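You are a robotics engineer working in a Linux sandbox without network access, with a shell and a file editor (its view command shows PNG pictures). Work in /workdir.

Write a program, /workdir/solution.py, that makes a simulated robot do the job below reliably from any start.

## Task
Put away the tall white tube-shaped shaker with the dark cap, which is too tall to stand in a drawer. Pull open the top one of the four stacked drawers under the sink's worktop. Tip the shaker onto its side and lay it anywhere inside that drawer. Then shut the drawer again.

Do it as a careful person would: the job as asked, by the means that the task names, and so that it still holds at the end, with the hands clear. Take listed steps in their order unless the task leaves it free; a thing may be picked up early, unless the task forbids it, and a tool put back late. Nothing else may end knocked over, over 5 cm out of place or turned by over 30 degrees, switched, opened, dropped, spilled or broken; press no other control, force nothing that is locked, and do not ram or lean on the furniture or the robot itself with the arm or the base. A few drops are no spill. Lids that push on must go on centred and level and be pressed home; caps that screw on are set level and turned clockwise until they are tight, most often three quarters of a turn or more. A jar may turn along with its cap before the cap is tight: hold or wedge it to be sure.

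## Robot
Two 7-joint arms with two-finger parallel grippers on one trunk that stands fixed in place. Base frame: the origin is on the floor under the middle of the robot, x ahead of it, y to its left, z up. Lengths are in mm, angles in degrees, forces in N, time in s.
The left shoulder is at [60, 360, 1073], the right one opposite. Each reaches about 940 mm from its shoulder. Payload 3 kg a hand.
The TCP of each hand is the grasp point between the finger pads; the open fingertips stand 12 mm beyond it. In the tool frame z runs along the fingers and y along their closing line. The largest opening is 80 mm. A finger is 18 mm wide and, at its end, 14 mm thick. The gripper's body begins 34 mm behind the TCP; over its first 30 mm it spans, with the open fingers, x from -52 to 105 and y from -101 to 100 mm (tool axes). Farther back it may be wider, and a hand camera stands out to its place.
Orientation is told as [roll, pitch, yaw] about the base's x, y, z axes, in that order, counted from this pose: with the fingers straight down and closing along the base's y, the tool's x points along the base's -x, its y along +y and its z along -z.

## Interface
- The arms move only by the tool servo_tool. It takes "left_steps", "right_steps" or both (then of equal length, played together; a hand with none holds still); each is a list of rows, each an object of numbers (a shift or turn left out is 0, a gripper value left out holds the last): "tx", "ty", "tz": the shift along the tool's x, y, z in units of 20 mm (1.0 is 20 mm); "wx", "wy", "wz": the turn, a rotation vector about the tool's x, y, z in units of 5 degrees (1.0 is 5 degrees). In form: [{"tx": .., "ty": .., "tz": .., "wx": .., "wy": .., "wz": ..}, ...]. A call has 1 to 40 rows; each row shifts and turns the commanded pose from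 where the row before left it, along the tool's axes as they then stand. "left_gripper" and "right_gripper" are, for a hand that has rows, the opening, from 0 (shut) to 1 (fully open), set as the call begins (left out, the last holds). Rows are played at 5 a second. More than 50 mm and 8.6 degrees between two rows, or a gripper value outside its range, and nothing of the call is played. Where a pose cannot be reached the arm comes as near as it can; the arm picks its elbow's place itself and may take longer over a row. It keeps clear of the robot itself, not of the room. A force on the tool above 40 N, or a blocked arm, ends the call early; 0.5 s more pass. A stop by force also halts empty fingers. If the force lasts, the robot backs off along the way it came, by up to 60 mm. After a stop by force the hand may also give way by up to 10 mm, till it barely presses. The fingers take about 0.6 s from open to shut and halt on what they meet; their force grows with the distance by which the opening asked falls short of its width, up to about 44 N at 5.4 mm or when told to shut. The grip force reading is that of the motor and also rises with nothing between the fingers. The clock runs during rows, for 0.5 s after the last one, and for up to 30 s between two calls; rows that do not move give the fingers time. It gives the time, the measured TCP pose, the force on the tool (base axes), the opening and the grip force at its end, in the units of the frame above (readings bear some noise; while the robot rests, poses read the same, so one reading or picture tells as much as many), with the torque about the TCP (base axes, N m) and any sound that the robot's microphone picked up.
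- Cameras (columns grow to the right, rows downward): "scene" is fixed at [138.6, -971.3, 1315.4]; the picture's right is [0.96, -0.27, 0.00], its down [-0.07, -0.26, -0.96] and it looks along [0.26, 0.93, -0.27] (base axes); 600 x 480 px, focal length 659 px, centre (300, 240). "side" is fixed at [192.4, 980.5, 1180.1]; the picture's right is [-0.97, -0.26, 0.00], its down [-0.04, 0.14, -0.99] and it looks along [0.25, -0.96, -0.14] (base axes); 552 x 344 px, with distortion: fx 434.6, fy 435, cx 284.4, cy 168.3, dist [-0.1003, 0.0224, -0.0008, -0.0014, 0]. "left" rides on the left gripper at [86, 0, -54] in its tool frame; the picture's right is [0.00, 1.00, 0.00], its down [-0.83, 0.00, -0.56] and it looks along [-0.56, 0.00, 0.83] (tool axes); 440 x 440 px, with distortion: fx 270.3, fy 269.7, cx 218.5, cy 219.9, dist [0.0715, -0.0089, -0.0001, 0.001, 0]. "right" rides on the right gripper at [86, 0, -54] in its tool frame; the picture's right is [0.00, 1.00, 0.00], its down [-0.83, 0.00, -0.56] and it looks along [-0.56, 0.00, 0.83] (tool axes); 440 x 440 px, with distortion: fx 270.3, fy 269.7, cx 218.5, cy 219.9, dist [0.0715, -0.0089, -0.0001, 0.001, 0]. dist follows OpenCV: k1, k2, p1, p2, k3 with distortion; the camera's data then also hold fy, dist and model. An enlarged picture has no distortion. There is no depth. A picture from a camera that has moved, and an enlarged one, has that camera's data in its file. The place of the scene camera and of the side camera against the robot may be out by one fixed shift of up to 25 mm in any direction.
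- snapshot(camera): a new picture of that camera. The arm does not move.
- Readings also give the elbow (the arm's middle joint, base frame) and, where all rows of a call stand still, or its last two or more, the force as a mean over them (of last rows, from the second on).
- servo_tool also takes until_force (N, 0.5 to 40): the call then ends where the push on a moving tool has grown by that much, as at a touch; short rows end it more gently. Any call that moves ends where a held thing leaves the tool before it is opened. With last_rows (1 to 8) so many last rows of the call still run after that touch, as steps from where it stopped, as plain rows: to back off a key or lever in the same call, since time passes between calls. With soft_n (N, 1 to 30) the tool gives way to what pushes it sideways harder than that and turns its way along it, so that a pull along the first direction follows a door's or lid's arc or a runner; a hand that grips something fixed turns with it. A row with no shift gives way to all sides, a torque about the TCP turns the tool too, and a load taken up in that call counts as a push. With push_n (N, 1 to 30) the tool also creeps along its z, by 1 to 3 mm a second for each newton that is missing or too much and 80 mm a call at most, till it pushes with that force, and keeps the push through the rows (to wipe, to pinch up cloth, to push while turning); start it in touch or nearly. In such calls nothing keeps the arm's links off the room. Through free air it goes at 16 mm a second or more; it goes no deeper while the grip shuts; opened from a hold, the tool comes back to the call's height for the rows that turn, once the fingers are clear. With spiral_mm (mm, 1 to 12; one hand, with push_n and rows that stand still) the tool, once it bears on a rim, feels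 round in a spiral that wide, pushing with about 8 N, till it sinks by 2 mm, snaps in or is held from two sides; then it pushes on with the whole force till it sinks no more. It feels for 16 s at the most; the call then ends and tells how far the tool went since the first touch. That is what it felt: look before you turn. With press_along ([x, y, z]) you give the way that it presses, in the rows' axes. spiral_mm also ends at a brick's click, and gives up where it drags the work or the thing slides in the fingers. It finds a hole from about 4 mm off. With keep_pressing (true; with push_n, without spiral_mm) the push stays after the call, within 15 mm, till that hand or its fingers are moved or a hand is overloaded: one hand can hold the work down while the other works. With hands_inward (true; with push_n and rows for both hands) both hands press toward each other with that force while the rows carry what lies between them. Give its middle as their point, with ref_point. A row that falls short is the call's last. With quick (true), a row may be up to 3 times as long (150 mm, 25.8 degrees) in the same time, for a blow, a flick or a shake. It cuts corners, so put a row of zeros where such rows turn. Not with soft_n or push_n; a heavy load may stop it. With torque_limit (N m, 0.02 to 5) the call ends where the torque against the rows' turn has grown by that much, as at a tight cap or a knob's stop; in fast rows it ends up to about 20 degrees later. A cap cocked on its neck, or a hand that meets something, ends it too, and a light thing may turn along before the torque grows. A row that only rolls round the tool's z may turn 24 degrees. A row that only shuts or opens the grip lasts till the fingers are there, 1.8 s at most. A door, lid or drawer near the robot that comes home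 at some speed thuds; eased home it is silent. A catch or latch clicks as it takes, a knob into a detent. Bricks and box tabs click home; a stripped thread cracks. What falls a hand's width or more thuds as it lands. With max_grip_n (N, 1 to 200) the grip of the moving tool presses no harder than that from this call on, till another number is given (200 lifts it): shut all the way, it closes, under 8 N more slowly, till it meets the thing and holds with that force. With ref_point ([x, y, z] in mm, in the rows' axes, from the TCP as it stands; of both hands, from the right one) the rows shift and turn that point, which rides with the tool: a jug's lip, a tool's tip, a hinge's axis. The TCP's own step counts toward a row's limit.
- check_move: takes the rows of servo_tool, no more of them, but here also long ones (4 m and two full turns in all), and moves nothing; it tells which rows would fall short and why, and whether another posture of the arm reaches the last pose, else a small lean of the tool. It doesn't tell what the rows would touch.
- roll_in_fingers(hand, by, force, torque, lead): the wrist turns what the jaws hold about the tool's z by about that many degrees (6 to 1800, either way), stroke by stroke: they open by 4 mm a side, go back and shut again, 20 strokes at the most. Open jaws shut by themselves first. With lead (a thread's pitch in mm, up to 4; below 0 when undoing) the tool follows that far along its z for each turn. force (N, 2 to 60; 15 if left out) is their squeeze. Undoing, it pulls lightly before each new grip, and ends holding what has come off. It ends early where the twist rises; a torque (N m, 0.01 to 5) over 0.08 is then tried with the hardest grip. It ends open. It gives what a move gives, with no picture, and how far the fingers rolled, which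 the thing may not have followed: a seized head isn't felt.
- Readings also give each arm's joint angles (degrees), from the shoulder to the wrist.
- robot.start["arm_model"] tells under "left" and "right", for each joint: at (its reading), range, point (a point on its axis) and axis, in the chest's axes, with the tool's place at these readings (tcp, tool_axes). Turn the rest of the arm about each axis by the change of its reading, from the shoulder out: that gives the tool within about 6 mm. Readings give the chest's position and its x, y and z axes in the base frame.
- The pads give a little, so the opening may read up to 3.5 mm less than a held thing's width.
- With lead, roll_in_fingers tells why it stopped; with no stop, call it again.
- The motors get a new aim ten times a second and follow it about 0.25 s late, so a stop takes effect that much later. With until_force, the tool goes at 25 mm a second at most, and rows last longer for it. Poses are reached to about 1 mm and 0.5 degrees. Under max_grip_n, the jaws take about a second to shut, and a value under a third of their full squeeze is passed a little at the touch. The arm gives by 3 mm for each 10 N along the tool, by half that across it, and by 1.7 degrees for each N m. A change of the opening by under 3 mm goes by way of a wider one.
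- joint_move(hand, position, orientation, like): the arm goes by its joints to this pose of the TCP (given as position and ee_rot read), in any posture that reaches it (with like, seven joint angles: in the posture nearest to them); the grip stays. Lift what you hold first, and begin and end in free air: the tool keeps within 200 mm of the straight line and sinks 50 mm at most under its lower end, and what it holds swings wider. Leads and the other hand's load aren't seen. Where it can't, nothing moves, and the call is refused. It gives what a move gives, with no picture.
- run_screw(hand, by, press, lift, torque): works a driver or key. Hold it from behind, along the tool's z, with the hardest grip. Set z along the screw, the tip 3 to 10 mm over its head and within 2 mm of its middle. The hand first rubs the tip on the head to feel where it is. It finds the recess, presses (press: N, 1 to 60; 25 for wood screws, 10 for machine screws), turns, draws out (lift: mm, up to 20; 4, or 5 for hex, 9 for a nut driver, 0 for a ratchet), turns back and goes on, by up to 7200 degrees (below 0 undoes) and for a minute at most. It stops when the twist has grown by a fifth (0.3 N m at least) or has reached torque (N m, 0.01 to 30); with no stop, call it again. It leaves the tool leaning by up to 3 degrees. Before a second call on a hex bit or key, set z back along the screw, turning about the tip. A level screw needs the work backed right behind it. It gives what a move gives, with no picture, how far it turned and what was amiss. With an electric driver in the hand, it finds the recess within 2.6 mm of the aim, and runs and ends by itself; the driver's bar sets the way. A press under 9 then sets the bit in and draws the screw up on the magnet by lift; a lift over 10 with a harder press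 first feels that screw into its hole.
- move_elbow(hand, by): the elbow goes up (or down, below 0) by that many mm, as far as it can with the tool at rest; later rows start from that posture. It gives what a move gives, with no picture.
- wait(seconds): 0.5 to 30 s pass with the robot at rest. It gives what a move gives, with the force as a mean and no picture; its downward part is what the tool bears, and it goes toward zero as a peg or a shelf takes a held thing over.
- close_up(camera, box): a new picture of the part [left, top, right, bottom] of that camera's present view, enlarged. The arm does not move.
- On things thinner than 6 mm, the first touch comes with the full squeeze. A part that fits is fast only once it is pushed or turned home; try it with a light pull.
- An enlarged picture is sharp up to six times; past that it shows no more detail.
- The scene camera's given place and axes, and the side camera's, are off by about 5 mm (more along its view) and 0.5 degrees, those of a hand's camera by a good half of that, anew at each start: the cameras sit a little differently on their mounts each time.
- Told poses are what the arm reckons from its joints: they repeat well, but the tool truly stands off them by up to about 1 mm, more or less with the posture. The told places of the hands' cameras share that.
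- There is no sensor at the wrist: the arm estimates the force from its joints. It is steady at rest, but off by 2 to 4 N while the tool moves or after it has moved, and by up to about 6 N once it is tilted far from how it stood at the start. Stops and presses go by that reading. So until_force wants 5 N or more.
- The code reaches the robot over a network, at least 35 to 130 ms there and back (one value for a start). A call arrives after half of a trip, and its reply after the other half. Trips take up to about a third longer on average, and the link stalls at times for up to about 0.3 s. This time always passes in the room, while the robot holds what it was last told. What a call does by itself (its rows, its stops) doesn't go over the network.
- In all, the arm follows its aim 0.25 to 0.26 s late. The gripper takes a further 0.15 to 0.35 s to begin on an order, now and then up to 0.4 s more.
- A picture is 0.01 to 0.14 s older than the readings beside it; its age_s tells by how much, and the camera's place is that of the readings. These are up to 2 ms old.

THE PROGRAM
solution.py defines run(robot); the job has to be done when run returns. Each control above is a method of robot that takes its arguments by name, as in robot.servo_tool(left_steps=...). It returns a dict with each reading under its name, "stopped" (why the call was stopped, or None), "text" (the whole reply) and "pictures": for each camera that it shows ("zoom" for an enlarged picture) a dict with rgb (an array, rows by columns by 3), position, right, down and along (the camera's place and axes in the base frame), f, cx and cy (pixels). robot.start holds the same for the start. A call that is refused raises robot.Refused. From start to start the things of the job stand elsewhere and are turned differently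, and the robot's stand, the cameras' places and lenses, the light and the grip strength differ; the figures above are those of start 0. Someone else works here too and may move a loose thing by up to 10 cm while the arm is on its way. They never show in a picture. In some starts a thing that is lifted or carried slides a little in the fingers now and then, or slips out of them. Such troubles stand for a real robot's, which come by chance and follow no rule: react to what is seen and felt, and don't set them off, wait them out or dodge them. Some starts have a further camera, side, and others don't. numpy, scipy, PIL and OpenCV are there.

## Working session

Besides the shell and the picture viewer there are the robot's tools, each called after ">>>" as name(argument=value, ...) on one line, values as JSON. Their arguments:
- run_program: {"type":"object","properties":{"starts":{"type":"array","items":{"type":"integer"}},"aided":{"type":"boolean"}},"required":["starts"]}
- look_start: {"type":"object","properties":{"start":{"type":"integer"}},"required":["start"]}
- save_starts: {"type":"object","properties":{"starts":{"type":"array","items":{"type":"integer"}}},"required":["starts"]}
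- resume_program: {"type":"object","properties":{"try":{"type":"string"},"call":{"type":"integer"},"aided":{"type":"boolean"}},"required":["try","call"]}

Start 0 reads:
time: 0.0
left_position: [462.5, 238.0, 1213.3]
left_ee_rot: [0.0, 0.0, 0.0]
left_ft_force: [0.0, 0.0, 0.0]
left_moment: [0.0, 0.0, 0.0]
left_finger_gap: 80.1
left_gripper_force: 0.0
left_joint angles: [7.4, -25.4, 7.6, 123.4, 3.3, 81.8, 13.8]
left_elbow: [-1.8, 357.0, 1393.9]
right_position: [494.5, -176.5, 1163.9]
right_ee_rot: [0.0, 0.0, -0.1]
right_ft_force: [0.0, 0.0, 0.0]
right_moment: [0.0, 0.0, 0.0]
right_finger_gap: 80.1
right_gripper_force: 0.2
right_joint angles: [11.7, -16.3, 10.0, 122.3, 2.9, 73.8, 20.5]
right_elbow: [47.1, -348.0, 1399.1]
chest position: [0.1, 0.1, 1072.8]
chest axes: [[1.0, 0.0, 0.0], [0.0, 1.0, 0.0], [0.0, 0.0, 1.0]]
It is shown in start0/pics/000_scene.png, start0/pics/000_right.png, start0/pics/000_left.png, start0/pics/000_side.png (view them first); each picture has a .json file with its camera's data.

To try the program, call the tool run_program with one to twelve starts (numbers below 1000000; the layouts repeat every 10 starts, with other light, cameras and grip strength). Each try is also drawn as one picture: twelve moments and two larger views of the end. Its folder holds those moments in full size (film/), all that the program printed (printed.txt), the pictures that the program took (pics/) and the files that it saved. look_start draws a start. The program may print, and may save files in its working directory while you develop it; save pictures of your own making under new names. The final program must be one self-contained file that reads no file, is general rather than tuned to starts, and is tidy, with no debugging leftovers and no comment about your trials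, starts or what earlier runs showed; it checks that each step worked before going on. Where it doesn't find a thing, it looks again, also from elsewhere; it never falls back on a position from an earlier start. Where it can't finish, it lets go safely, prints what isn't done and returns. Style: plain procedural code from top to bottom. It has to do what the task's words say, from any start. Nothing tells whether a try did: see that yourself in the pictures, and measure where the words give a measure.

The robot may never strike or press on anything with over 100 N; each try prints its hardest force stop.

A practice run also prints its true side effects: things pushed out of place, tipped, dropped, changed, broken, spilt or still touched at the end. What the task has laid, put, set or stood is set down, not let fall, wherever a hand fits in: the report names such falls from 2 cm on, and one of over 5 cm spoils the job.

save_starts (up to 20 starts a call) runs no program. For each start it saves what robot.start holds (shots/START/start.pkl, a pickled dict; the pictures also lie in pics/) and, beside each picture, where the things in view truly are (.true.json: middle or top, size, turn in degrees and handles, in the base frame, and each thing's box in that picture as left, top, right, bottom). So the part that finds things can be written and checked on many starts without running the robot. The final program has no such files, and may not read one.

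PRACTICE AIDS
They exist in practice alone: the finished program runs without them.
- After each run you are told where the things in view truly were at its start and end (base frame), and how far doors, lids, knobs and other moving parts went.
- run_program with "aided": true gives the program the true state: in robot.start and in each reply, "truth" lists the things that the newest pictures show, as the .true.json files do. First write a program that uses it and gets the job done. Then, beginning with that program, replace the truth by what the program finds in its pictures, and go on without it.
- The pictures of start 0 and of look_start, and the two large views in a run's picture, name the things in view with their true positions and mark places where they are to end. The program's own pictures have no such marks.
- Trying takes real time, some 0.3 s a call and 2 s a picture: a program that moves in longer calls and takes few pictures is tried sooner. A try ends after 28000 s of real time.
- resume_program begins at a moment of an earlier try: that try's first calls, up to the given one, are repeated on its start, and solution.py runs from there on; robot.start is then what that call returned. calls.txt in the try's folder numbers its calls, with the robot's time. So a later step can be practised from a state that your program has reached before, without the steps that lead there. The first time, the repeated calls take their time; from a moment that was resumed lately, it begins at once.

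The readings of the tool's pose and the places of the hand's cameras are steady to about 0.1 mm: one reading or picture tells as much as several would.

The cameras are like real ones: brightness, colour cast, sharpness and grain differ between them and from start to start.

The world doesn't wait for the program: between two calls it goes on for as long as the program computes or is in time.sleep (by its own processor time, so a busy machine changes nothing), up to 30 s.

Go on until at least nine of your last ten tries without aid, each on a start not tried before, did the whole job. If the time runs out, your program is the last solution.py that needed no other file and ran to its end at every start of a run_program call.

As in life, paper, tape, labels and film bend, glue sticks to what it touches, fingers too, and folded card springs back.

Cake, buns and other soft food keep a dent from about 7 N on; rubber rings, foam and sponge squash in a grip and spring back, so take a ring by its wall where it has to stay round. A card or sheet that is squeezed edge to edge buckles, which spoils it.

```bash
cd /workdir; ls -laR . | head -50; cat start0/pics/*.json; nproc; free -g; python3 -V
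```

```text
.:
total 16
drwxr-xr-x  4 agent agent 4096 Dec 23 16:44 .
drwxr-xr-x 22 root  root  4096 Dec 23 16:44 ..
drwxr-xr-x  2 agent agent 4096 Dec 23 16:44 pics
drwxr-xr-x  3 agent agent 4096 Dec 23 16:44 start0

./pics:
total 8
drwxr-xr-x 2 agent agent 4096 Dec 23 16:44 .
drwxr-xr-x 4 agent agent 4096 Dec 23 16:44 ..

./start0:
total 12
drwxr-xr-x 3 agent agent 4096 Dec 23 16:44 .
drwxr-xr-x 4 agent agent 4096 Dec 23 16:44 ..
drwxr-xr-x 2 agent agent 4096 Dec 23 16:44 pics

./start0/pics:
total 1192
drwxr-xr-x 2 agent agent   4096 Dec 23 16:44 .
drwxr-xr-x 3 agent agent   4096 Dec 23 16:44 ..
-rw-r--r-- 1 agent agent    271 Jan  1  1970 000_left.json
-rw-r--r-- 1 agent agent 214052 Jan  1  1970 000_left.png
-rw-r--r-- 1 agent agent    271 Jan  1  1970 000_right.json
-rw-r--r-- 1 agent agent 215025 Jan  1  1970 000_right.png
-rw-r--r-- 1 agent agent    197 Jan  1  1970 000_scene.json
-rw-r--r-- 1 agent agent 466839 Jan  1  1970 000_scene.png
-rw-r--r-- 1 agent agent    277 Jan  1  1970 000_side.json
-rw-r--r-- 1 agent agent 292766 Jan  1  1970 000_side.png
{"position": [377.0, 238.2, 1267.9], "right": [0.0004, 1.0, 0.0008], "down": [0.8265, -0.0009, 0.5628], "along": [0.5628, 0.0004, -0.8265], "f": 270.3, "cx": 218.5, "cy": 219.9, "fy": 269.7, "dist": [0.0715, -0.0089, -0.0001, 0.001, 0], "model": "radial", "age_s": 0.095}{"position": [408.5, -176.6, 1217.1], "right": [0.001, 1.0, 0.0015], "down": [0.8267, -0.0016, 0.5627], "along": [0.5627, 0.0007, -0.8267], "f": 270.3, "cx": 218.5, "cy": 219.9, "fy": 269.7, "dist": [0.0715, -0.0089, -0.0001, 0.001, 0], "model": "radial", "age_s": 0.104}{"position": [138.6, -971.3, 1315.4], "right": [0.9621, -0.2726, 0.0], "down": [-0.0739, -0.2609, -0.9625], "along": [0.2624, 0.9261, -0.2711], "f": 659.4, "cx": 300.0, "cy": 240.0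, "age_s": 0.111}{"position": [192.4, 980.5, 1180.1], "right": [-0.9666, -0.2562, 0.0], "down": [-0.0368, 0.1389, -0.9896], "along": [0.2536, -0.9566, -0.1437], "f": 434.6, "cx": 284.4, "cy": 168.3, "fy": 435.0, "dist": [-0.1003, 0.0224, -0.0008, -0.0014, 0], "model": "radial", "age_s": 0.118}2
               total        used        free      shared  buff/cache   available
Mem:               3           0           3           0           0           3
Swap:              0           0           0
Python 3.13.15
```

View /workdir/start0/pics/000_scene.png

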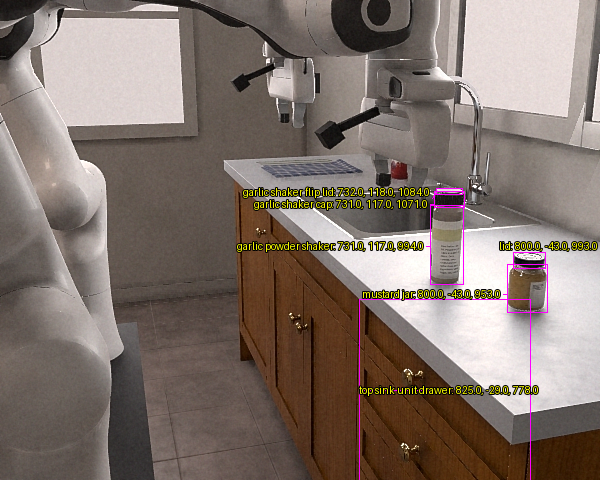

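View /workdir/start0/pics/000_right.png

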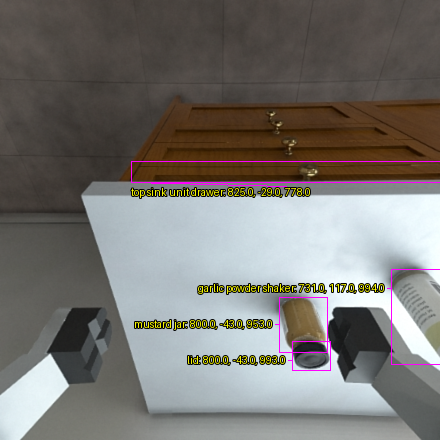

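View /workdir/start0/pics/000_left.png

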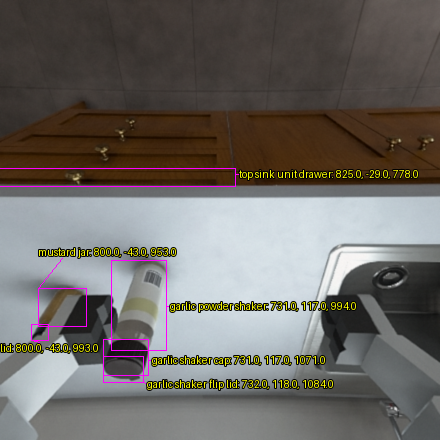

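View /workdir/start0/pics/000_side.png

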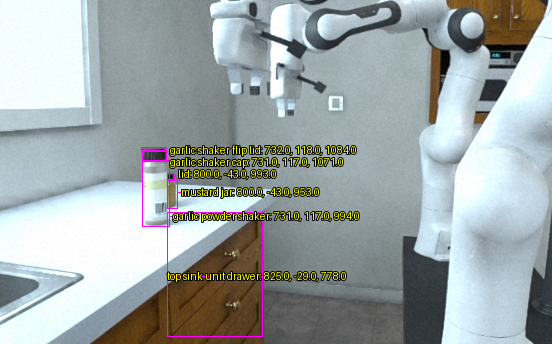

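>>> save_starts(starts=[0,1,2,3,4,5,6,7,8,9,10,11,12,13,14,15,16,17,18,19])

```text
shots/0: start.pkl, pics/000_scene.true.json, pics/000_right.true.json, pics/000_left.true.json, pics/000_side.true.json
shots/1: start.pkl, pics/000_scene.true.json, pics/000_right.true.json, pics/000_left.true.json, pics/000_side.true.json
shots/2: start.pkl, pics/000_scene.true.json, pics/000_right.true.json, pics/000_left.true.json, pics/000_side.true.json
shots/3: start.pkl, pics/000_scene.true.json, pics/000_right.true.json, pics/000_left.true.json, pics/000_side.true.json
shots/4: start.pkl, pics/000_scene.true.json, pics/000_right.true.json, pics/000_left.true.json, pics/000_side.true.json
shots/5: start.pkl, pics/000_scene.true.json, pics/000_right.true.json, pics/000_left.true.json, pics/000_side.true.json
shots/6: start.pkl, pics/000_scene.true.json, pics/000_right.true.json, pics/000_left.true.json, pics/000_side.true.json
shots/7: start.pkl, pics/000_scene.true.json, pics/000_right.true.json, pics/000_left.true.json, pics/000_side.true.json
shots/8: start.pkl, pics/000_scene.true.json, pics/000_right.true.json, pics/000_left.true.json, pics/000_side.true.json
shots/9: start.pkl, pics/000_scene.true.json, pics/000_right.true.json, pics/000_left.true.json, pics/000_side.true.json
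shots/10: start.pkl, pics/000_scene.true.json, pics/000_right.true.json, pics/000_left.true.json, pics/000_side.true.json
shots/11: start.pkl, pics/000_scene.true.json, pics/000_right.true.json, pics/000_left.true.json, pics/000_side.true.json
shots/12: start.pkl, pics/000_scene.true.json, pics/000_right.true.json, pics/000_left.true.json, pics/000_side.true.json
shots/13: start.pkl, pics/000_scene.true.json, pics/000_right.true.json, pics/000_left.true.json, pics/000_side.true.json
shots/14: start.pkl, pics/000_scene.true.json, pics/000_right.true.json, pics/000_left.true.json, pics/000_side.true.json
shots/15: start.pkl, pics/000_scene.true.json, pics/000_right.true.json, pics/000_left.true.json, pics/000_side.true.json
shots/16: start.pkl, pics/000_scene.true.json, pics/000_right.true.json, pics/000_left.true.json, pics/000_side.true.json
shots/17: start.pkl, pics/000_scene.true.json, pics/000_right.true.json, pics/000_left.true.json, pics/000_side.true.json
shots/18: start.pkl, pics/000_scene.true.json, pics/000_right.true.json, pics/000_left.true.json, pics/000_side.true.json
shots/19: start.pkl, pics/000_scene.true.json, pics/000_right.true.json, pics/000_left.true.json, pics/000_side.true.json
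```

```bash
cd /workdir; ls -R shots/0; cat shots/0/pics/000_scene.true.json; python3 -c "
import pickle,numpy as np
s=pickle.load(open('shots/0/start.pkl','rb'))
for k,v in s.items():
    if k=='pictures':
        for c,p in v.items(): print(c,{a:(b.shape if a=='rgb' else b) for a,b in p.items()})
    else: print(k,':',v)
"; pip list 2>/dev/null
```

```text
shots/0:
pics
start.pkl

shots/0/pics:
000_left.json
000_left.png
000_left.true.json
000_right.json
000_right.png
000_right.true.json
000_scene.json
000_scene.png
000_scene.true.json
000_side.json
000_side.png
000_side.true.json
{"time_s": 0.0, "things": [{"name": "top sink unit drawer", "centre": [825.0, -29.0, 778.0], "handles": [[594.0, -29.0, 796.0]], "moves": "slides", "axis": [-1.0, 0.0, 0.0], "now": 0.0, "shut_open": [0.0, 475.0], "box": [359, 299, 530, 480]}, {"name": "garlic powder shaker", "centre": [731.0, 117.0, 994.0], "size": [54.0, 54.0, 168.0], "yaw": 116.0, "tilt": 0, "foot_top_z": [910.0, 1078.0], "box": [430, 205, 463, 284]}, {"name": "garlic shaker flip lid", "centre": [732.0, 118.0, 1084.0], "handles": [[754.0, 128.0, 1084.0]], "moves": "turns", "axis": [0.43, -0.9, 0.0], "pivot": [709.0, 107.0, 1083.0], "now": -0.0, "shut_open": [0.0, 135.0], "box": [436, 188, 462, 194]}, {"name": "garlic shaker cap", "centre": [731.0, 117.0, 1071.0], "size": [52.0, 52.0, 22.0], "yaw": 116.0, "tilt": 0, "foot_top_z": [1060.0, 1082.0], "box": [434, 191, 464, 207]}, {"name": "lid", "centre": [800.0, -43.0, 993.0], "size": [51.0, 51.0, 13.0], "yaw": 90.0, "tilt": 0, "foot_top_z": [986.0, 999.0], "box": [513, 252, 545, 268]}, {"name": "mustard jar", "centre": [800.0, -43.0, 953.0], "size": [60.0, 60.0, 86.0], "yaw": 90.0, "tilt": 0, "foot_top_z": [910.0, 996.0], "box": [507, 264, 547, 312]}]}stopped : None
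text : time: 0.0
left_position: [462.5, 238.0, 1213.3]
left_ee_rot: [0.0, 0.0, 0.0]
left_ft_force: [0.0, 0.0, 0.0]
left_moment: [0.0, 0.0, 0.0]
left_finger_gap: 80.1
left_gripper_force: 0.0
left_joint angles: [7.4, -25.4, 7.6, 123.4, 3.3, 81.8, 13.8]
left_elbow: [-1.8, 357.0, 1393.9]
right_position: [494.5, -176.5, 1163.9]
right_ee_rot: [0.0, 0.0, -0.1]
right_ft_force: [0.0, 0.0, 0.0]
right_moment: [0.0, 0.0, 0.0]
right_finger_gap: 80.1
right_gripper_force: 0.2
right_joint angles: [11.7, -16.3, 10.0, 122.3, 2.9, 73.8, 20.5]
right_elbow: [47.1, -348.0, 1399.1]
chest position: [0.1, 0.1, 1072.8]
chest axes: [[1.0, 0.0, 0.0], [0.0, 1.0, 0.0], [0.0, 0.0, 1.0]]
time : 0.0
left_position : [462.5, 238.0, 1213.3]
left_ee_rot : [0.0, 0.0, 0.0]
left_ft_force : [0.0, 0.0, 0.0]
left_moment : [0.0, 0.0, 0.0]
left_finger_gap : 80.1
left_gripper_force : 0.0
left_joint angles : [7.4, -25.4, 7.6, 123.4, 3.3, 81.8, 13.8]
left_elbow : [-1.8, 357.0, 1393.9]
right_position : [494.5, -176.5, 1163.9]
right_ee_rot : [0.0, 0.0, -0.1]
right_ft_force : [0.0, 0.0, 0.0]
right_moment : [0.0, 0.0, 0.0]
right_finger_gap : 80.1
right_gripper_force : 0.2
right_joint angles : [11.7, -16.3, 10.0, 122.3, 2.9, 73.8, 20.5]
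right_elbow : [47.1, -348.0, 1399.1]
chest position : [0.1, 0.1, 1072.8]
chest axes : [[1.0, 0.0, 0.0], [0.0, 1.0, 0.0], [0.0, 0.0, 1.0]]
scene {'position': array([ 138.6, -971.3, 1315.4]), 'right': array([ 0.9621, -0.2726,  0.    ]), 'down': array([-0.0739, -0.2609, -0.9625]), 'along': array([ 0.2624,  0.9261, -0.2711]), 'f': 659.4, 'cx': 300.0, 'cy': 240.0, 'age_s': 0.111, 'rgb': (480, 600, 3)}
right {'position': array([ 408.5, -176.6, 1217.1]), 'right': array([0.001 , 1.    , 0.0015]), 'down': array([ 0.8267, -0.0016,  0.5627]), 'along': array([ 5.627e-01,  7.000e-04, -8.267e-01]), 'f': 270.3, 'cx': 218.5, 'cy': 219.9, 'fy': 269.7, 'dist': array([ 0.0715, -0.0089, -0.0001,  0.001 ,  0.    ]), 'model': 'radial', 'age_s': 0.104, 'rgb': (440, 440, 3)}
left {'position': array([ 377. ,  238.2, 1267.9]), 'right': array([4.e-04, 1.e+00, 8.e-04]), 'down': array([ 0.8265, -0.0009,  0.5628]), 'along': array([ 5.628e-01,  4.000e-04, -8.265e-01]), 'f': 270.3, 'cx': 218.5, 'cy': 219.9, 'fy': 269.7, 'dist': array([ 0.0715, -0.0089, -0.0001,  0.001 ,  0.    ]), 'model': 'radial', 'age_s': 0.095, 'rgb': (440, 440, 3)}
side {'position': array([ 192.4,  980.5, 1180.1]), 'right': array([-0.9666, -0.2562,  0.    ]), 'down': array([-0.0368,  0.1389, -0.9896]), 'along': array([ 0.2536, -0.9566, -0.1437]), 'f': 434.6, 'cx': 284.4, 'cy': 168.3, 'fy': 435.0, 'dist': array([-0.1003,  0.0224, -0.0008, -0.0014,  0.    ]), 'model': 'radial', 'age_s': 0.118, 'rgb': (344, 552, 3)}
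arm_model : {'left': {'at': [7.45, -25.36, 7.56, 123.38, 3.27, 81.79, 13.79], 'range': [[-164.0, 164.0], [-99.0, 99.0], [-164.0, 164.0], [6.0, 174.0], [-164.0, 164.0], [-33.0, 179.0], [-209.0, 119.0]], 'point': [[60.0, 360.0, 0.0], [60.0, 360.0, 0.0], [-74.2, 377.5, 285.6], [-2.3, 357.2, 320.6], [377.1, 259.1, 347.3], [377.1, 259.1, 347.3], [462.5, 238.0, 240.3]], 'axis': [[0.0, 0.0, -1.0], [0.1296, 0.9916, 0.0], [0.4246, -0.0555, -0.9037], [0.2463, 0.9676, 0.0563], [-0.9611, 0.2364, 0.1427], [0.2388, 0.9711, -0.0001], [0.0, 0.0001, 1.0]], 'slides': [False, False, False, False, False, False, False], 'tcp': [462.5, 238.0, 140.3], 'tool_axes': [[-1.0, 0.0005, 0.0], [0.0005, 1.0, -0.0001], [0.0, -0.0001, -1.0]]}, 'right': {'at': [11.67, -16.32, 9.98, 122.33, 2.93, 73.79, 20.49], 'range': [[-164.0, 164.0], [-99.0, 99.0], [-164.0, 164.0], [6.0, 174.0], [-164.0, 164.0], [-33.0, 179.0], [-209.0, 119.0]], 'point': [[60.0, -360.0, 0.0], [60.0, -360.0, 0.0], [-26.9, -378.0, 303.3], [46.5, -348.2, 326.1], [412.1, -207.4, 297.9], [412.1, -207.4, 297.9], [494.5, -176.7, 190.8]], 'axis': [[0.0, 0.0, 1.0], [-0.2023, 0.9793, 0.0], [-0.2751, -0.0568, 0.9597], [-0.3621, 0.9309, -0.0487], [0.8997, 0.3353, -0.2795], [-0.3492, 0.9371, 0.0003], [-0.0005, 0.0002, -1.0]], 'slides': [False, False, False, False, False, False, False], 'tcp': [494.5, -176.7, 90.8], 'tool_axes': [[-1.0, 0.0009, 0.0005], [0.0009, 1.0, 0.0002], [-0.0005, 0.0002, -1.0]]}}
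```

```bash
cd /workdir; cat > summ.py <<'E'
import pickle,json,glob,sys
for n in map(int,sys.argv[1:]):
    s=pickle.load(open(f'shots/{n}/start.pkl','rb'))
    print('==',n,list(s['pictures']),s['left_position'],s['right_position'],s['chest position'])
    seen={}
    for f in glob.glob(f'shots/{n}/pics/*.true.json'):
        t=json.load(open(f))
        t=t if isinstance(t,list) else t.get('things',t)
        for o in t: seen[o['name']]={k:v for k,v in o.items() if k not in('name','box')}
    for k,v in seen.items(): print('  ',k,v)
E
python3 summ.py 0 1 2 3 4 5 6 7 8 9 10 11
```

```text
== 0 ['scene', 'right', 'left', 'side'] [462.5, 238.0, 1213.3] [494.5, -176.5, 1163.9] [0.1, 0.1, 1072.8]
   top sink unit drawer {'centre': [825.0, -29.0, 778.0], 'handles': [[594.0, -29.0, 796.0]], 'moves': 'slides', 'axis': [-1.0, 0.0, 0.0], 'now': 0.0, 'shut_open': [0.0, 475.0]}
   garlic powder shaker {'centre': [731.0, 117.0, 994.0], 'size': [54.0, 54.0, 168.0], 'yaw': 116.0, 'tilt': 0, 'foot_top_z': [910.0, 1078.0]}
   garlic shaker flip lid {'centre': [732.0, 118.0, 1084.0], 'handles': [[754.0, 128.0, 1084.0]], 'moves': 'turns', 'axis': [0.43, -0.9, 0.0], 'pivot': [709.0, 107.0, 1083.0], 'now': -0.0, 'shut_open': [0.0, 135.0]}
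   garlic shaker cap {'centre': [731.0, 117.0, 1071.0], 'size': [52.0, 52.0, 22.0], 'yaw': 116.0, 'tilt': 0, 'foot_top_z': [1060.0, 1082.0]}
   lid {'centre': [800.0, -43.0, 993.0], 'size': [51.0, 51.0, 13.0], 'yaw': 90.0, 'tilt': 0, 'foot_top_z': [986.0, 999.0]}
   mustard jar {'centre': [800.0, -43.0, 953.0], 'size': [60.0, 60.0, 86.0], 'yaw': 90.0, 'tilt': 0, 'foot_top_z': [910.0, 996.0]}
== 1 ['scene', 'right', 'left', 'side'] [605.4, 107.0, 1165.2] [474.9, -299.4, 1207.4] [-0.2, 0.1, 1073.0]
   top sink unit drawer {'centre': [875.0, -178.0, 778.0], 'handles': [[644.0, -178.0, 796.0]], 'moves': 'slides', 'axis': [-1.0, 0.0, 0.0], 'now': 0.0, 'shut_open': [0.0, 475.0]}
   garlic powder shaker {'centre': [906.0, 27.0, 994.0], 'size': [54.0, 54.0, 168.0], 'yaw': 41.0, 'tilt': 0, 'foot_top_z': [910.0, 1078.0]}
   garlic shaker flip lid {'centre': [907.0, 26.0, 1084.0], 'handles': [[923.0, 8.0, 1084.0]], 'moves': 'turns', 'axis': [-0.75, -0.66, 0.0], 'pivot': [890.0, 45.0, 1083.0], 'now': -0.0, 'shut_open': [0.0, 135.0]}
   garlic shaker cap {'centre': [906.0, 27.0, 1071.0], 'size': [52.0, 52.0, 22.0], 'yaw': 41.0, 'tilt': 0, 'foot_top_z': [1060.0, 1082.0]}
== 2 ['scene', 'right', 'left', 'side'] [377.5, 394.7, 1224.9] [478.5, 81.3, 1180.8] [0.1, -0.1, 1073.1]
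   top sink unit drawer {'centre': [851.0, 669.0, 778.0], 'handles': [[688.0, 506.0, 796.0]], 'moves': 'slides', 'axis': [-0.71, -0.71, 0.0], 'now': 0.0, 'shut_open': [0.0, 475.0]}
   garlic powder shaker {'centre': [767.0, 503.0, 994.0], 'size': [54.0, 54.0, 168.0], 'yaw': 32.0, 'tilt': 0, 'foot_top_z': [910.0, 1078.0]}
   garlic shaker flip lid {'centre': [768.0, 502.0, 1084.0], 'handles': [[781.0, 481.0, 1084.0]], 'moves': 'turns', 'axis': [-0.85, -0.53, 0.0], 'pivot': [755.0, 523.0, 1083.0], 'now': -0.0, 'shut_open': [0.0, 135.0]}
   garlic shaker cap {'centre': [767.0, 503.0, 1071.0], 'size': [52.0, 52.0, 22.0], 'yaw': 32.0, 'tilt': 0, 'foot_top_z': [1060.0, 1082.0]}
== 3 ['scene', 'right', 'left', 'side'] [612.0, 169.1, 1164.5] [544.7, -307.1, 1190.1] [-0.0, 0.1, 1073.1]
   top sink unit drawer {'centre': [725.0, -129.0, 778.0], 'handles': [[494.0, -129.0, 796.0]], 'moves': 'slides', 'axis': [-1.0, 0.0, 0.0], 'now': 0.0, 'shut_open': [0.0, 475.0]}
   garlic powder shaker {'centre': [856.0, 213.0, 994.0], 'size': [54.0, 54.0, 168.0], 'yaw': 70.0, 'tilt': 0, 'foot_top_z': [910.0, 1078.0]}
   garlic shaker flip lid {'centre': [857.0, 213.0, 1084.0], 'handles': [[880.0, 204.0, 1084.0]], 'moves': 'turns', 'axis': [-0.34, -0.94, 0.0], 'pivot': [833.0, 221.0, 1083.0], 'now': -0.0, 'shut_open': [0.0, 135.0]}
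   garlic shaker cap {'centre': [856.0, 213.0, 1071.0], 'size': [52.0, 52.0, 22.0], 'yaw': 70.0, 'tilt': 0, 'foot_top_z': [1060.0, 1082.0]}
   lid {'centre': [888.0, -230.0, 993.0], 'size': [51.0, 51.0, 13.0], 'yaw': 90.0, 'tilt': 0, 'foot_top_z': [986.0, 999.0]}
   mustard jar {'centre': [888.0, -230.0, 953.0], 'size': [60.0, 60.0, 86.0], 'yaw': 90.0, 'tilt': 0, 'foot_top_z': [910.0, 996.0]}
== 4 ['scene', 'right', 'left', 'side'] [575.8, 104.7, 1198.0] [532.7, -298.5, 1160.1] [0.1, 0.1, 1073.0]
   top sink unit drawer {'centre': [775.0, -179.0, 778.0], 'handles': [[544.0, -179.0, 796.0]], 'moves': 'slides', 'axis': [-1.0, 0.0, 0.0], 'now': 0.0, 'shut_open': [0.0, 475.0]}
   garlic powder shaker {'centre': [889.0, 70.0, 994.0], 'size': [54.0, 54.0, 168.0], 'yaw': 36.0, 'tilt': 0, 'foot_top_z': [910.0, 1078.0]}
   garlic shaker flip lid {'centre': [890.0, 69.0, 1084.0], 'handles': [[904.0, 49.0, 1084.0]], 'moves': 'turns', 'axis': [-0.81, -0.58, 0.0], 'pivot': [875.0, 89.0, 1083.0], 'now': -0.0, 'shut_open': [0.0, 135.0]}
   garlic shaker cap {'centre': [889.0, 70.0, 1071.0], 'size': [52.0, 52.0, 22.0], 'yaw': 36.0, 'tilt': 0, 'foot_top_z': [1060.0, 1082.0]}
   lid {'centre': [909.0, -280.0, 993.0], 'size': [51.0, 51.0, 13.0], 'yaw': 90.0, 'tilt': 0, 'foot_top_z': [986.0, 999.0]}
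   mustard jar {'centre': [909.0, -280.0, 953.0], 'size': [60.0, 60.0, 86.0], 'yaw': 90.0, 'tilt': 0, 'foot_top_z': [910.0, 996.0]}
== 5 ['scene', 'right', 'left', 'side'] [460.6, 475.6, 1180.9] [480.6, 66.5, 1212.1] [0.1, -0.1, 1073.0]
   top sink unit drawer {'centre': [851.0, 669.0, 778.0], 'handles': [[688.0, 506.0, 796.0]], 'moves': 'slides', 'axis': [-0.71, -0.71, 0.0], 'now': 0.0, 'shut_open': [0.0, 475.0]}
   garlic powder shaker {'centre': [767.0, 795.0, 994.0], 'size': [54.0, 54.0, 168.0], 'yaw': 78.0, 'tilt': 0, 'foot_top_z': [910.0, 1078.0]}
== 6 ['scene', 'right', 'left', 'side'] [516.5, 156.1, 1176.4] [586.7, -331.4, 1184.8] [0.0, -0.0, 1073.2]
   top sink unit drawer {'centre': [1075.0, -129.0, 778.0], 'handles': [[844.0, -129.0, 796.0]], 'moves': 'slides', 'axis': [-1.0, 0.0, 0.0], 'now': 0.0, 'shut_open': [0.0, 475.0]}
   garlic powder shaker {'centre': [898.0, 24.0, 994.0], 'size': [54.0, 54.0, 168.0], 'yaw': -22.0, 'tilt': 0, 'foot_top_z': [910.0, 1078.0]}
   garlic shaker flip lid {'centre': [898.0, 23.0, 1084.0], 'handles': [[888.0, 0.0, 1084.0]], 'moves': 'turns', 'axis': [-0.93, 0.37, 0.0], 'pivot': [907.0, 46.0, 1083.0], 'now': -0.0, 'shut_open': [0.0, 135.0]}
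   garlic shaker cap {'centre': [898.0, 24.0, 1071.0], 'size': [52.0, 52.0, 22.0], 'yaw': -22.0, 'tilt': 0, 'foot_top_z': [1060.0, 1082.0]}
== 7 ['scene', 'right', 'left', 'side'] [564.6, 161.7, 1185.8] [533.0, -331.8, 1205.7] [0.1, -0.0, 1073.0]
   top sink unit drawer {'centre': [775.0, -178.0, 778.0], 'handles': [[544.0, -178.0, 796.0]], 'moves': 'slides', 'axis': [-1.0, 0.0, 0.0], 'now': 0.0, 'shut_open': [0.0, 475.0]}
   garlic powder shaker {'centre': [755.0, 147.0, 994.0], 'size': [54.0, 54.0, 168.0], 'yaw': 123.0, 'tilt': 0, 'foot_top_z': [910.0, 1078.0]}
   garlic shaker flip lid {'centre': [756.0, 148.0, 1084.0], 'handles': [[777.0, 162.0, 1084.0]], 'moves': 'turns', 'axis': [0.55, -0.84, 0.0], 'pivot': [735.0, 134.0, 1083.0], 'now': -0.0, 'shut_open': [0.0, 135.0]}
   garlic shaker cap {'centre': [755.0, 147.0, 1071.0], 'size': [52.0, 52.0, 22.0], 'yaw': 123.0, 'tilt': 0, 'foot_top_z': [1060.0, 1082.0]}
   lid {'centre': [750.0, -86.0, 993.0], 'size': [51.0, 51.0, 13.0], 'yaw': 90.0, 'tilt': 0, 'foot_top_z': [986.0, 999.0]}
   mustard jar {'centre': [750.0, -86.0, 953.0], 'size': [60.0, 60.0, 86.0], 'yaw': 90.0, 'tilt': 0, 'foot_top_z': [910.0, 996.0]}
== 8 ['scene', 'right', 'left', 'side'] [532.1, 241.8, 1154.2] [484.8, -223.9, 1201.2] [-0.1, -0.0, 1072.9]
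   top sink unit drawer {'centre': [705.0, -250.0, 778.0], 'handles': [[541.0, -87.0, 796.0]], 'moves': 'slides', 'axis': [-0.71, 0.71, 0.0], 'now': 0.0, 'shut_open': [0.0, 475.0]}
   garlic powder shaker {'centre': [834.0, -139.0, 994.0], 'size': [54.0, 54.0, 168.0], 'yaw': -39.0, 'tilt': 0, 'foot_top_z': [910.0, 1078.0]}
   lid {'centre': [715.0, -205.0, 993.0], 'size': [51.0, 51.0, 13.0], 'yaw': 45.0, 'tilt': 0, 'foot_top_z': [986.0, 999.0]}
   mustard jar {'centre': [715.0, -205.0, 953.0], 'size': [60.0, 60.0, 86.0], 'yaw': 45.0, 'tilt': 0, 'foot_top_z': [910.0, 996.0]}
   garlic shaker flip lid {'centre': [834.0, -140.0, 1084.0], 'handles': [[818.0, -159.0, 1084.0]], 'moves': 'turns', 'axis': [-0.77, 0.63, 0.0], 'pivot': [850.0, -120.0, 1083.0], 'now': -0.0, 'shut_open': [0.0, 135.0]}
   garlic shaker cap {'centre': [834.0, -139.0, 1071.0], 'size': [52.0, 52.0, 22.0], 'yaw': -39.0, 'tilt': 0, 'foot_top_z': [1060.0, 1082.0]}
== 9 ['scene', 'right', 'left', 'side'] [568.8, 215.1, 1144.1] [576.0, -222.8, 1151.3] [-0.0, 0.0, 1073.0]
   top sink unit drawer {'centre': [925.0, -128.0, 778.0], 'handles': [[694.0, -128.0, 796.0]], 'moves': 'slides', 'axis': [-1.0, 0.0, 0.0], 'now': 0.0, 'shut_open': [0.0, 475.0]}
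   garlic powder shaker {'centre': [898.0, 173.0, 994.0], 'size': [54.0, 54.0, 168.0], 'yaw': -93.0, 'tilt': 0, 'foot_top_z': [910.0, 1078.0]}
   garlic shaker flip lid {'centre': [897.0, 173.0, 1084.0], 'handles': [[872.0, 175.0, 1084.0]], 'moves': 'turns', 'axis': [0.05, 1.0, 0.0], 'pivot': [922.0, 172.0, 1083.0], 'now': -0.0, 'shut_open': [0.0, 135.0]}
   garlic shaker cap {'centre': [898.0, 173.0, 1071.0], 'size': [52.0, 52.0, 22.0], 'yaw': -93.0, 'tilt': 0, 'foot_top_z': [1060.0, 1082.0]}
   lid {'centre': [900.0, -193.0, 993.0], 'size': [51.0, 51.0, 13.0], 'yaw': 90.0, 'tilt': 0, 'foot_top_z': [986.0, 999.0]}
   mustard jar {'centre': [900.0, -193.0, 953.0], 'size': [60.0, 60.0, 86.0], 'yaw': 90.0, 'tilt': 0, 'foot_top_z': [910.0, 996.0]}
== 10 ['scene', 'right', 'left', 'side'] [514.1, 310.3, 1152.6] [589.7, -173.9, 1170.9] [0.0, 0.1, 1073.0]
   top sink unit drawer {'centre': [825.0, -28.0, 778.0], 'handles': [[594.0, -28.0, 796.0]], 'moves': 'slides', 'axis': [-1.0, 0.0, 0.0], 'now': 0.0, 'shut_open': [0.0, 475.0]}
   garlic powder shaker {'centre': [731.0, 117.0, 994.0], 'size': [54.0, 54.0, 168.0], 'yaw': 116.0, 'tilt': 0, 'foot_top_z': [910.0, 1078.0]}
   garlic shaker flip lid {'centre': [732.0, 118.0, 1084.0], 'handles': [[754.0, 129.0, 1084.0]], 'moves': 'turns', 'axis': [0.43, -0.9, 0.0], 'pivot': [709.0, 107.0, 1083.0], 'now': -0.0, 'shut_open': [0.0, 135.0]}
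   garlic shaker cap {'centre': [731.0, 117.0, 1071.0], 'size': [52.0, 52.0, 22.0], 'yaw': 116.0, 'tilt': 0, 'foot_top_z': [1060.0, 1082.0]}
   lid {'centre': [800.0, -43.0, 993.0], 'size': [51.0, 51.0, 13.0], 'yaw': 90.0, 'tilt': 0, 'foot_top_z': [986.0, 999.0]}
   mustard jar {'centre': [800.0, -43.0, 953.0], 'size': [60.0, 60.0, 86.0], 'yaw': 90.0, 'tilt': 0, 'foot_top_z': [910.0, 996.0]}
== 11 ['scene', 'right', 'left', 'side'] [540.7, 101.8, 1233.4] [468.6, -223.7, 1227.2] [0.0, 0.0, 1073.1]
   top sink unit drawer {'centre': [875.0, -178.0, 778.0], 'handles': [[644.0, -178.0, 796.0]], 'moves': 'slides', 'axis': [-1.0, 0.0, 0.0], 'now': 0.0, 'shut_open': [0.0, 475.0]}
   garlic powder shaker {'centre': [906.0, 27.0, 994.0], 'size': [54.0, 54.0, 168.0], 'yaw': 41.0, 'tilt': 0, 'foot_top_z': [910.0, 1078.0]}
   garlic shaker flip lid {'centre': [907.0, 26.0, 1084.0], 'handles': [[923.0, 8.0, 1084.0]], 'moves': 'turns', 'axis': [-0.75, -0.66, 0.0], 'pivot': [890.0, 45.0, 1083.0], 'now': -0.0, 'shut_open': [0.0, 135.0]}
   garlic shaker cap {'centre': [906.0, 27.0, 1071.0], 'size': [52.0, 52.0, 22.0], 'yaw': 41.0, 'tilt': 0, 'foot_top_z': [1060.0, 1082.0]}
```

```bash
cd /workdir; mkdir -p v; cat > mont.py <<'E'
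import pickle,sys,cv2,numpy as np
def row(n):
    s=pickle.load(open(f'shots/{n}/start.pkl','rb'))
    ims=[]
    for c in ['scene','side','left','right']:
        if c in s['pictures']:
            im=s['pictures'][c]['rgb']
            h=400; im=cv2.resize(im,(int(im.shape[1]*h/im.shape[0]),h),interpolation=cv2.INTER_AREA)
            ims.append(im)
    r=np.hstack(ims)
    out=np.zeros((400,2000,3),np.uint8); w=min(2000,r.shape[1]); out[:,:w]=r[:,:w]
    cv2.putText(out,str(n),(5,30),0,1,(255,255,0),2)
    return out
ns=list(map(int,sys.argv[2:]))
cv2.imwrite(sys.argv[1],np.vstack([row(n) for n in ns])[:,:,::-1])
E
python3 mont.py v/a.png 1 2 3; python3 mont.py v/b.png 4 5 6; python3 mont.py v/c.png 7 8 9
```

```text
(no output)
```

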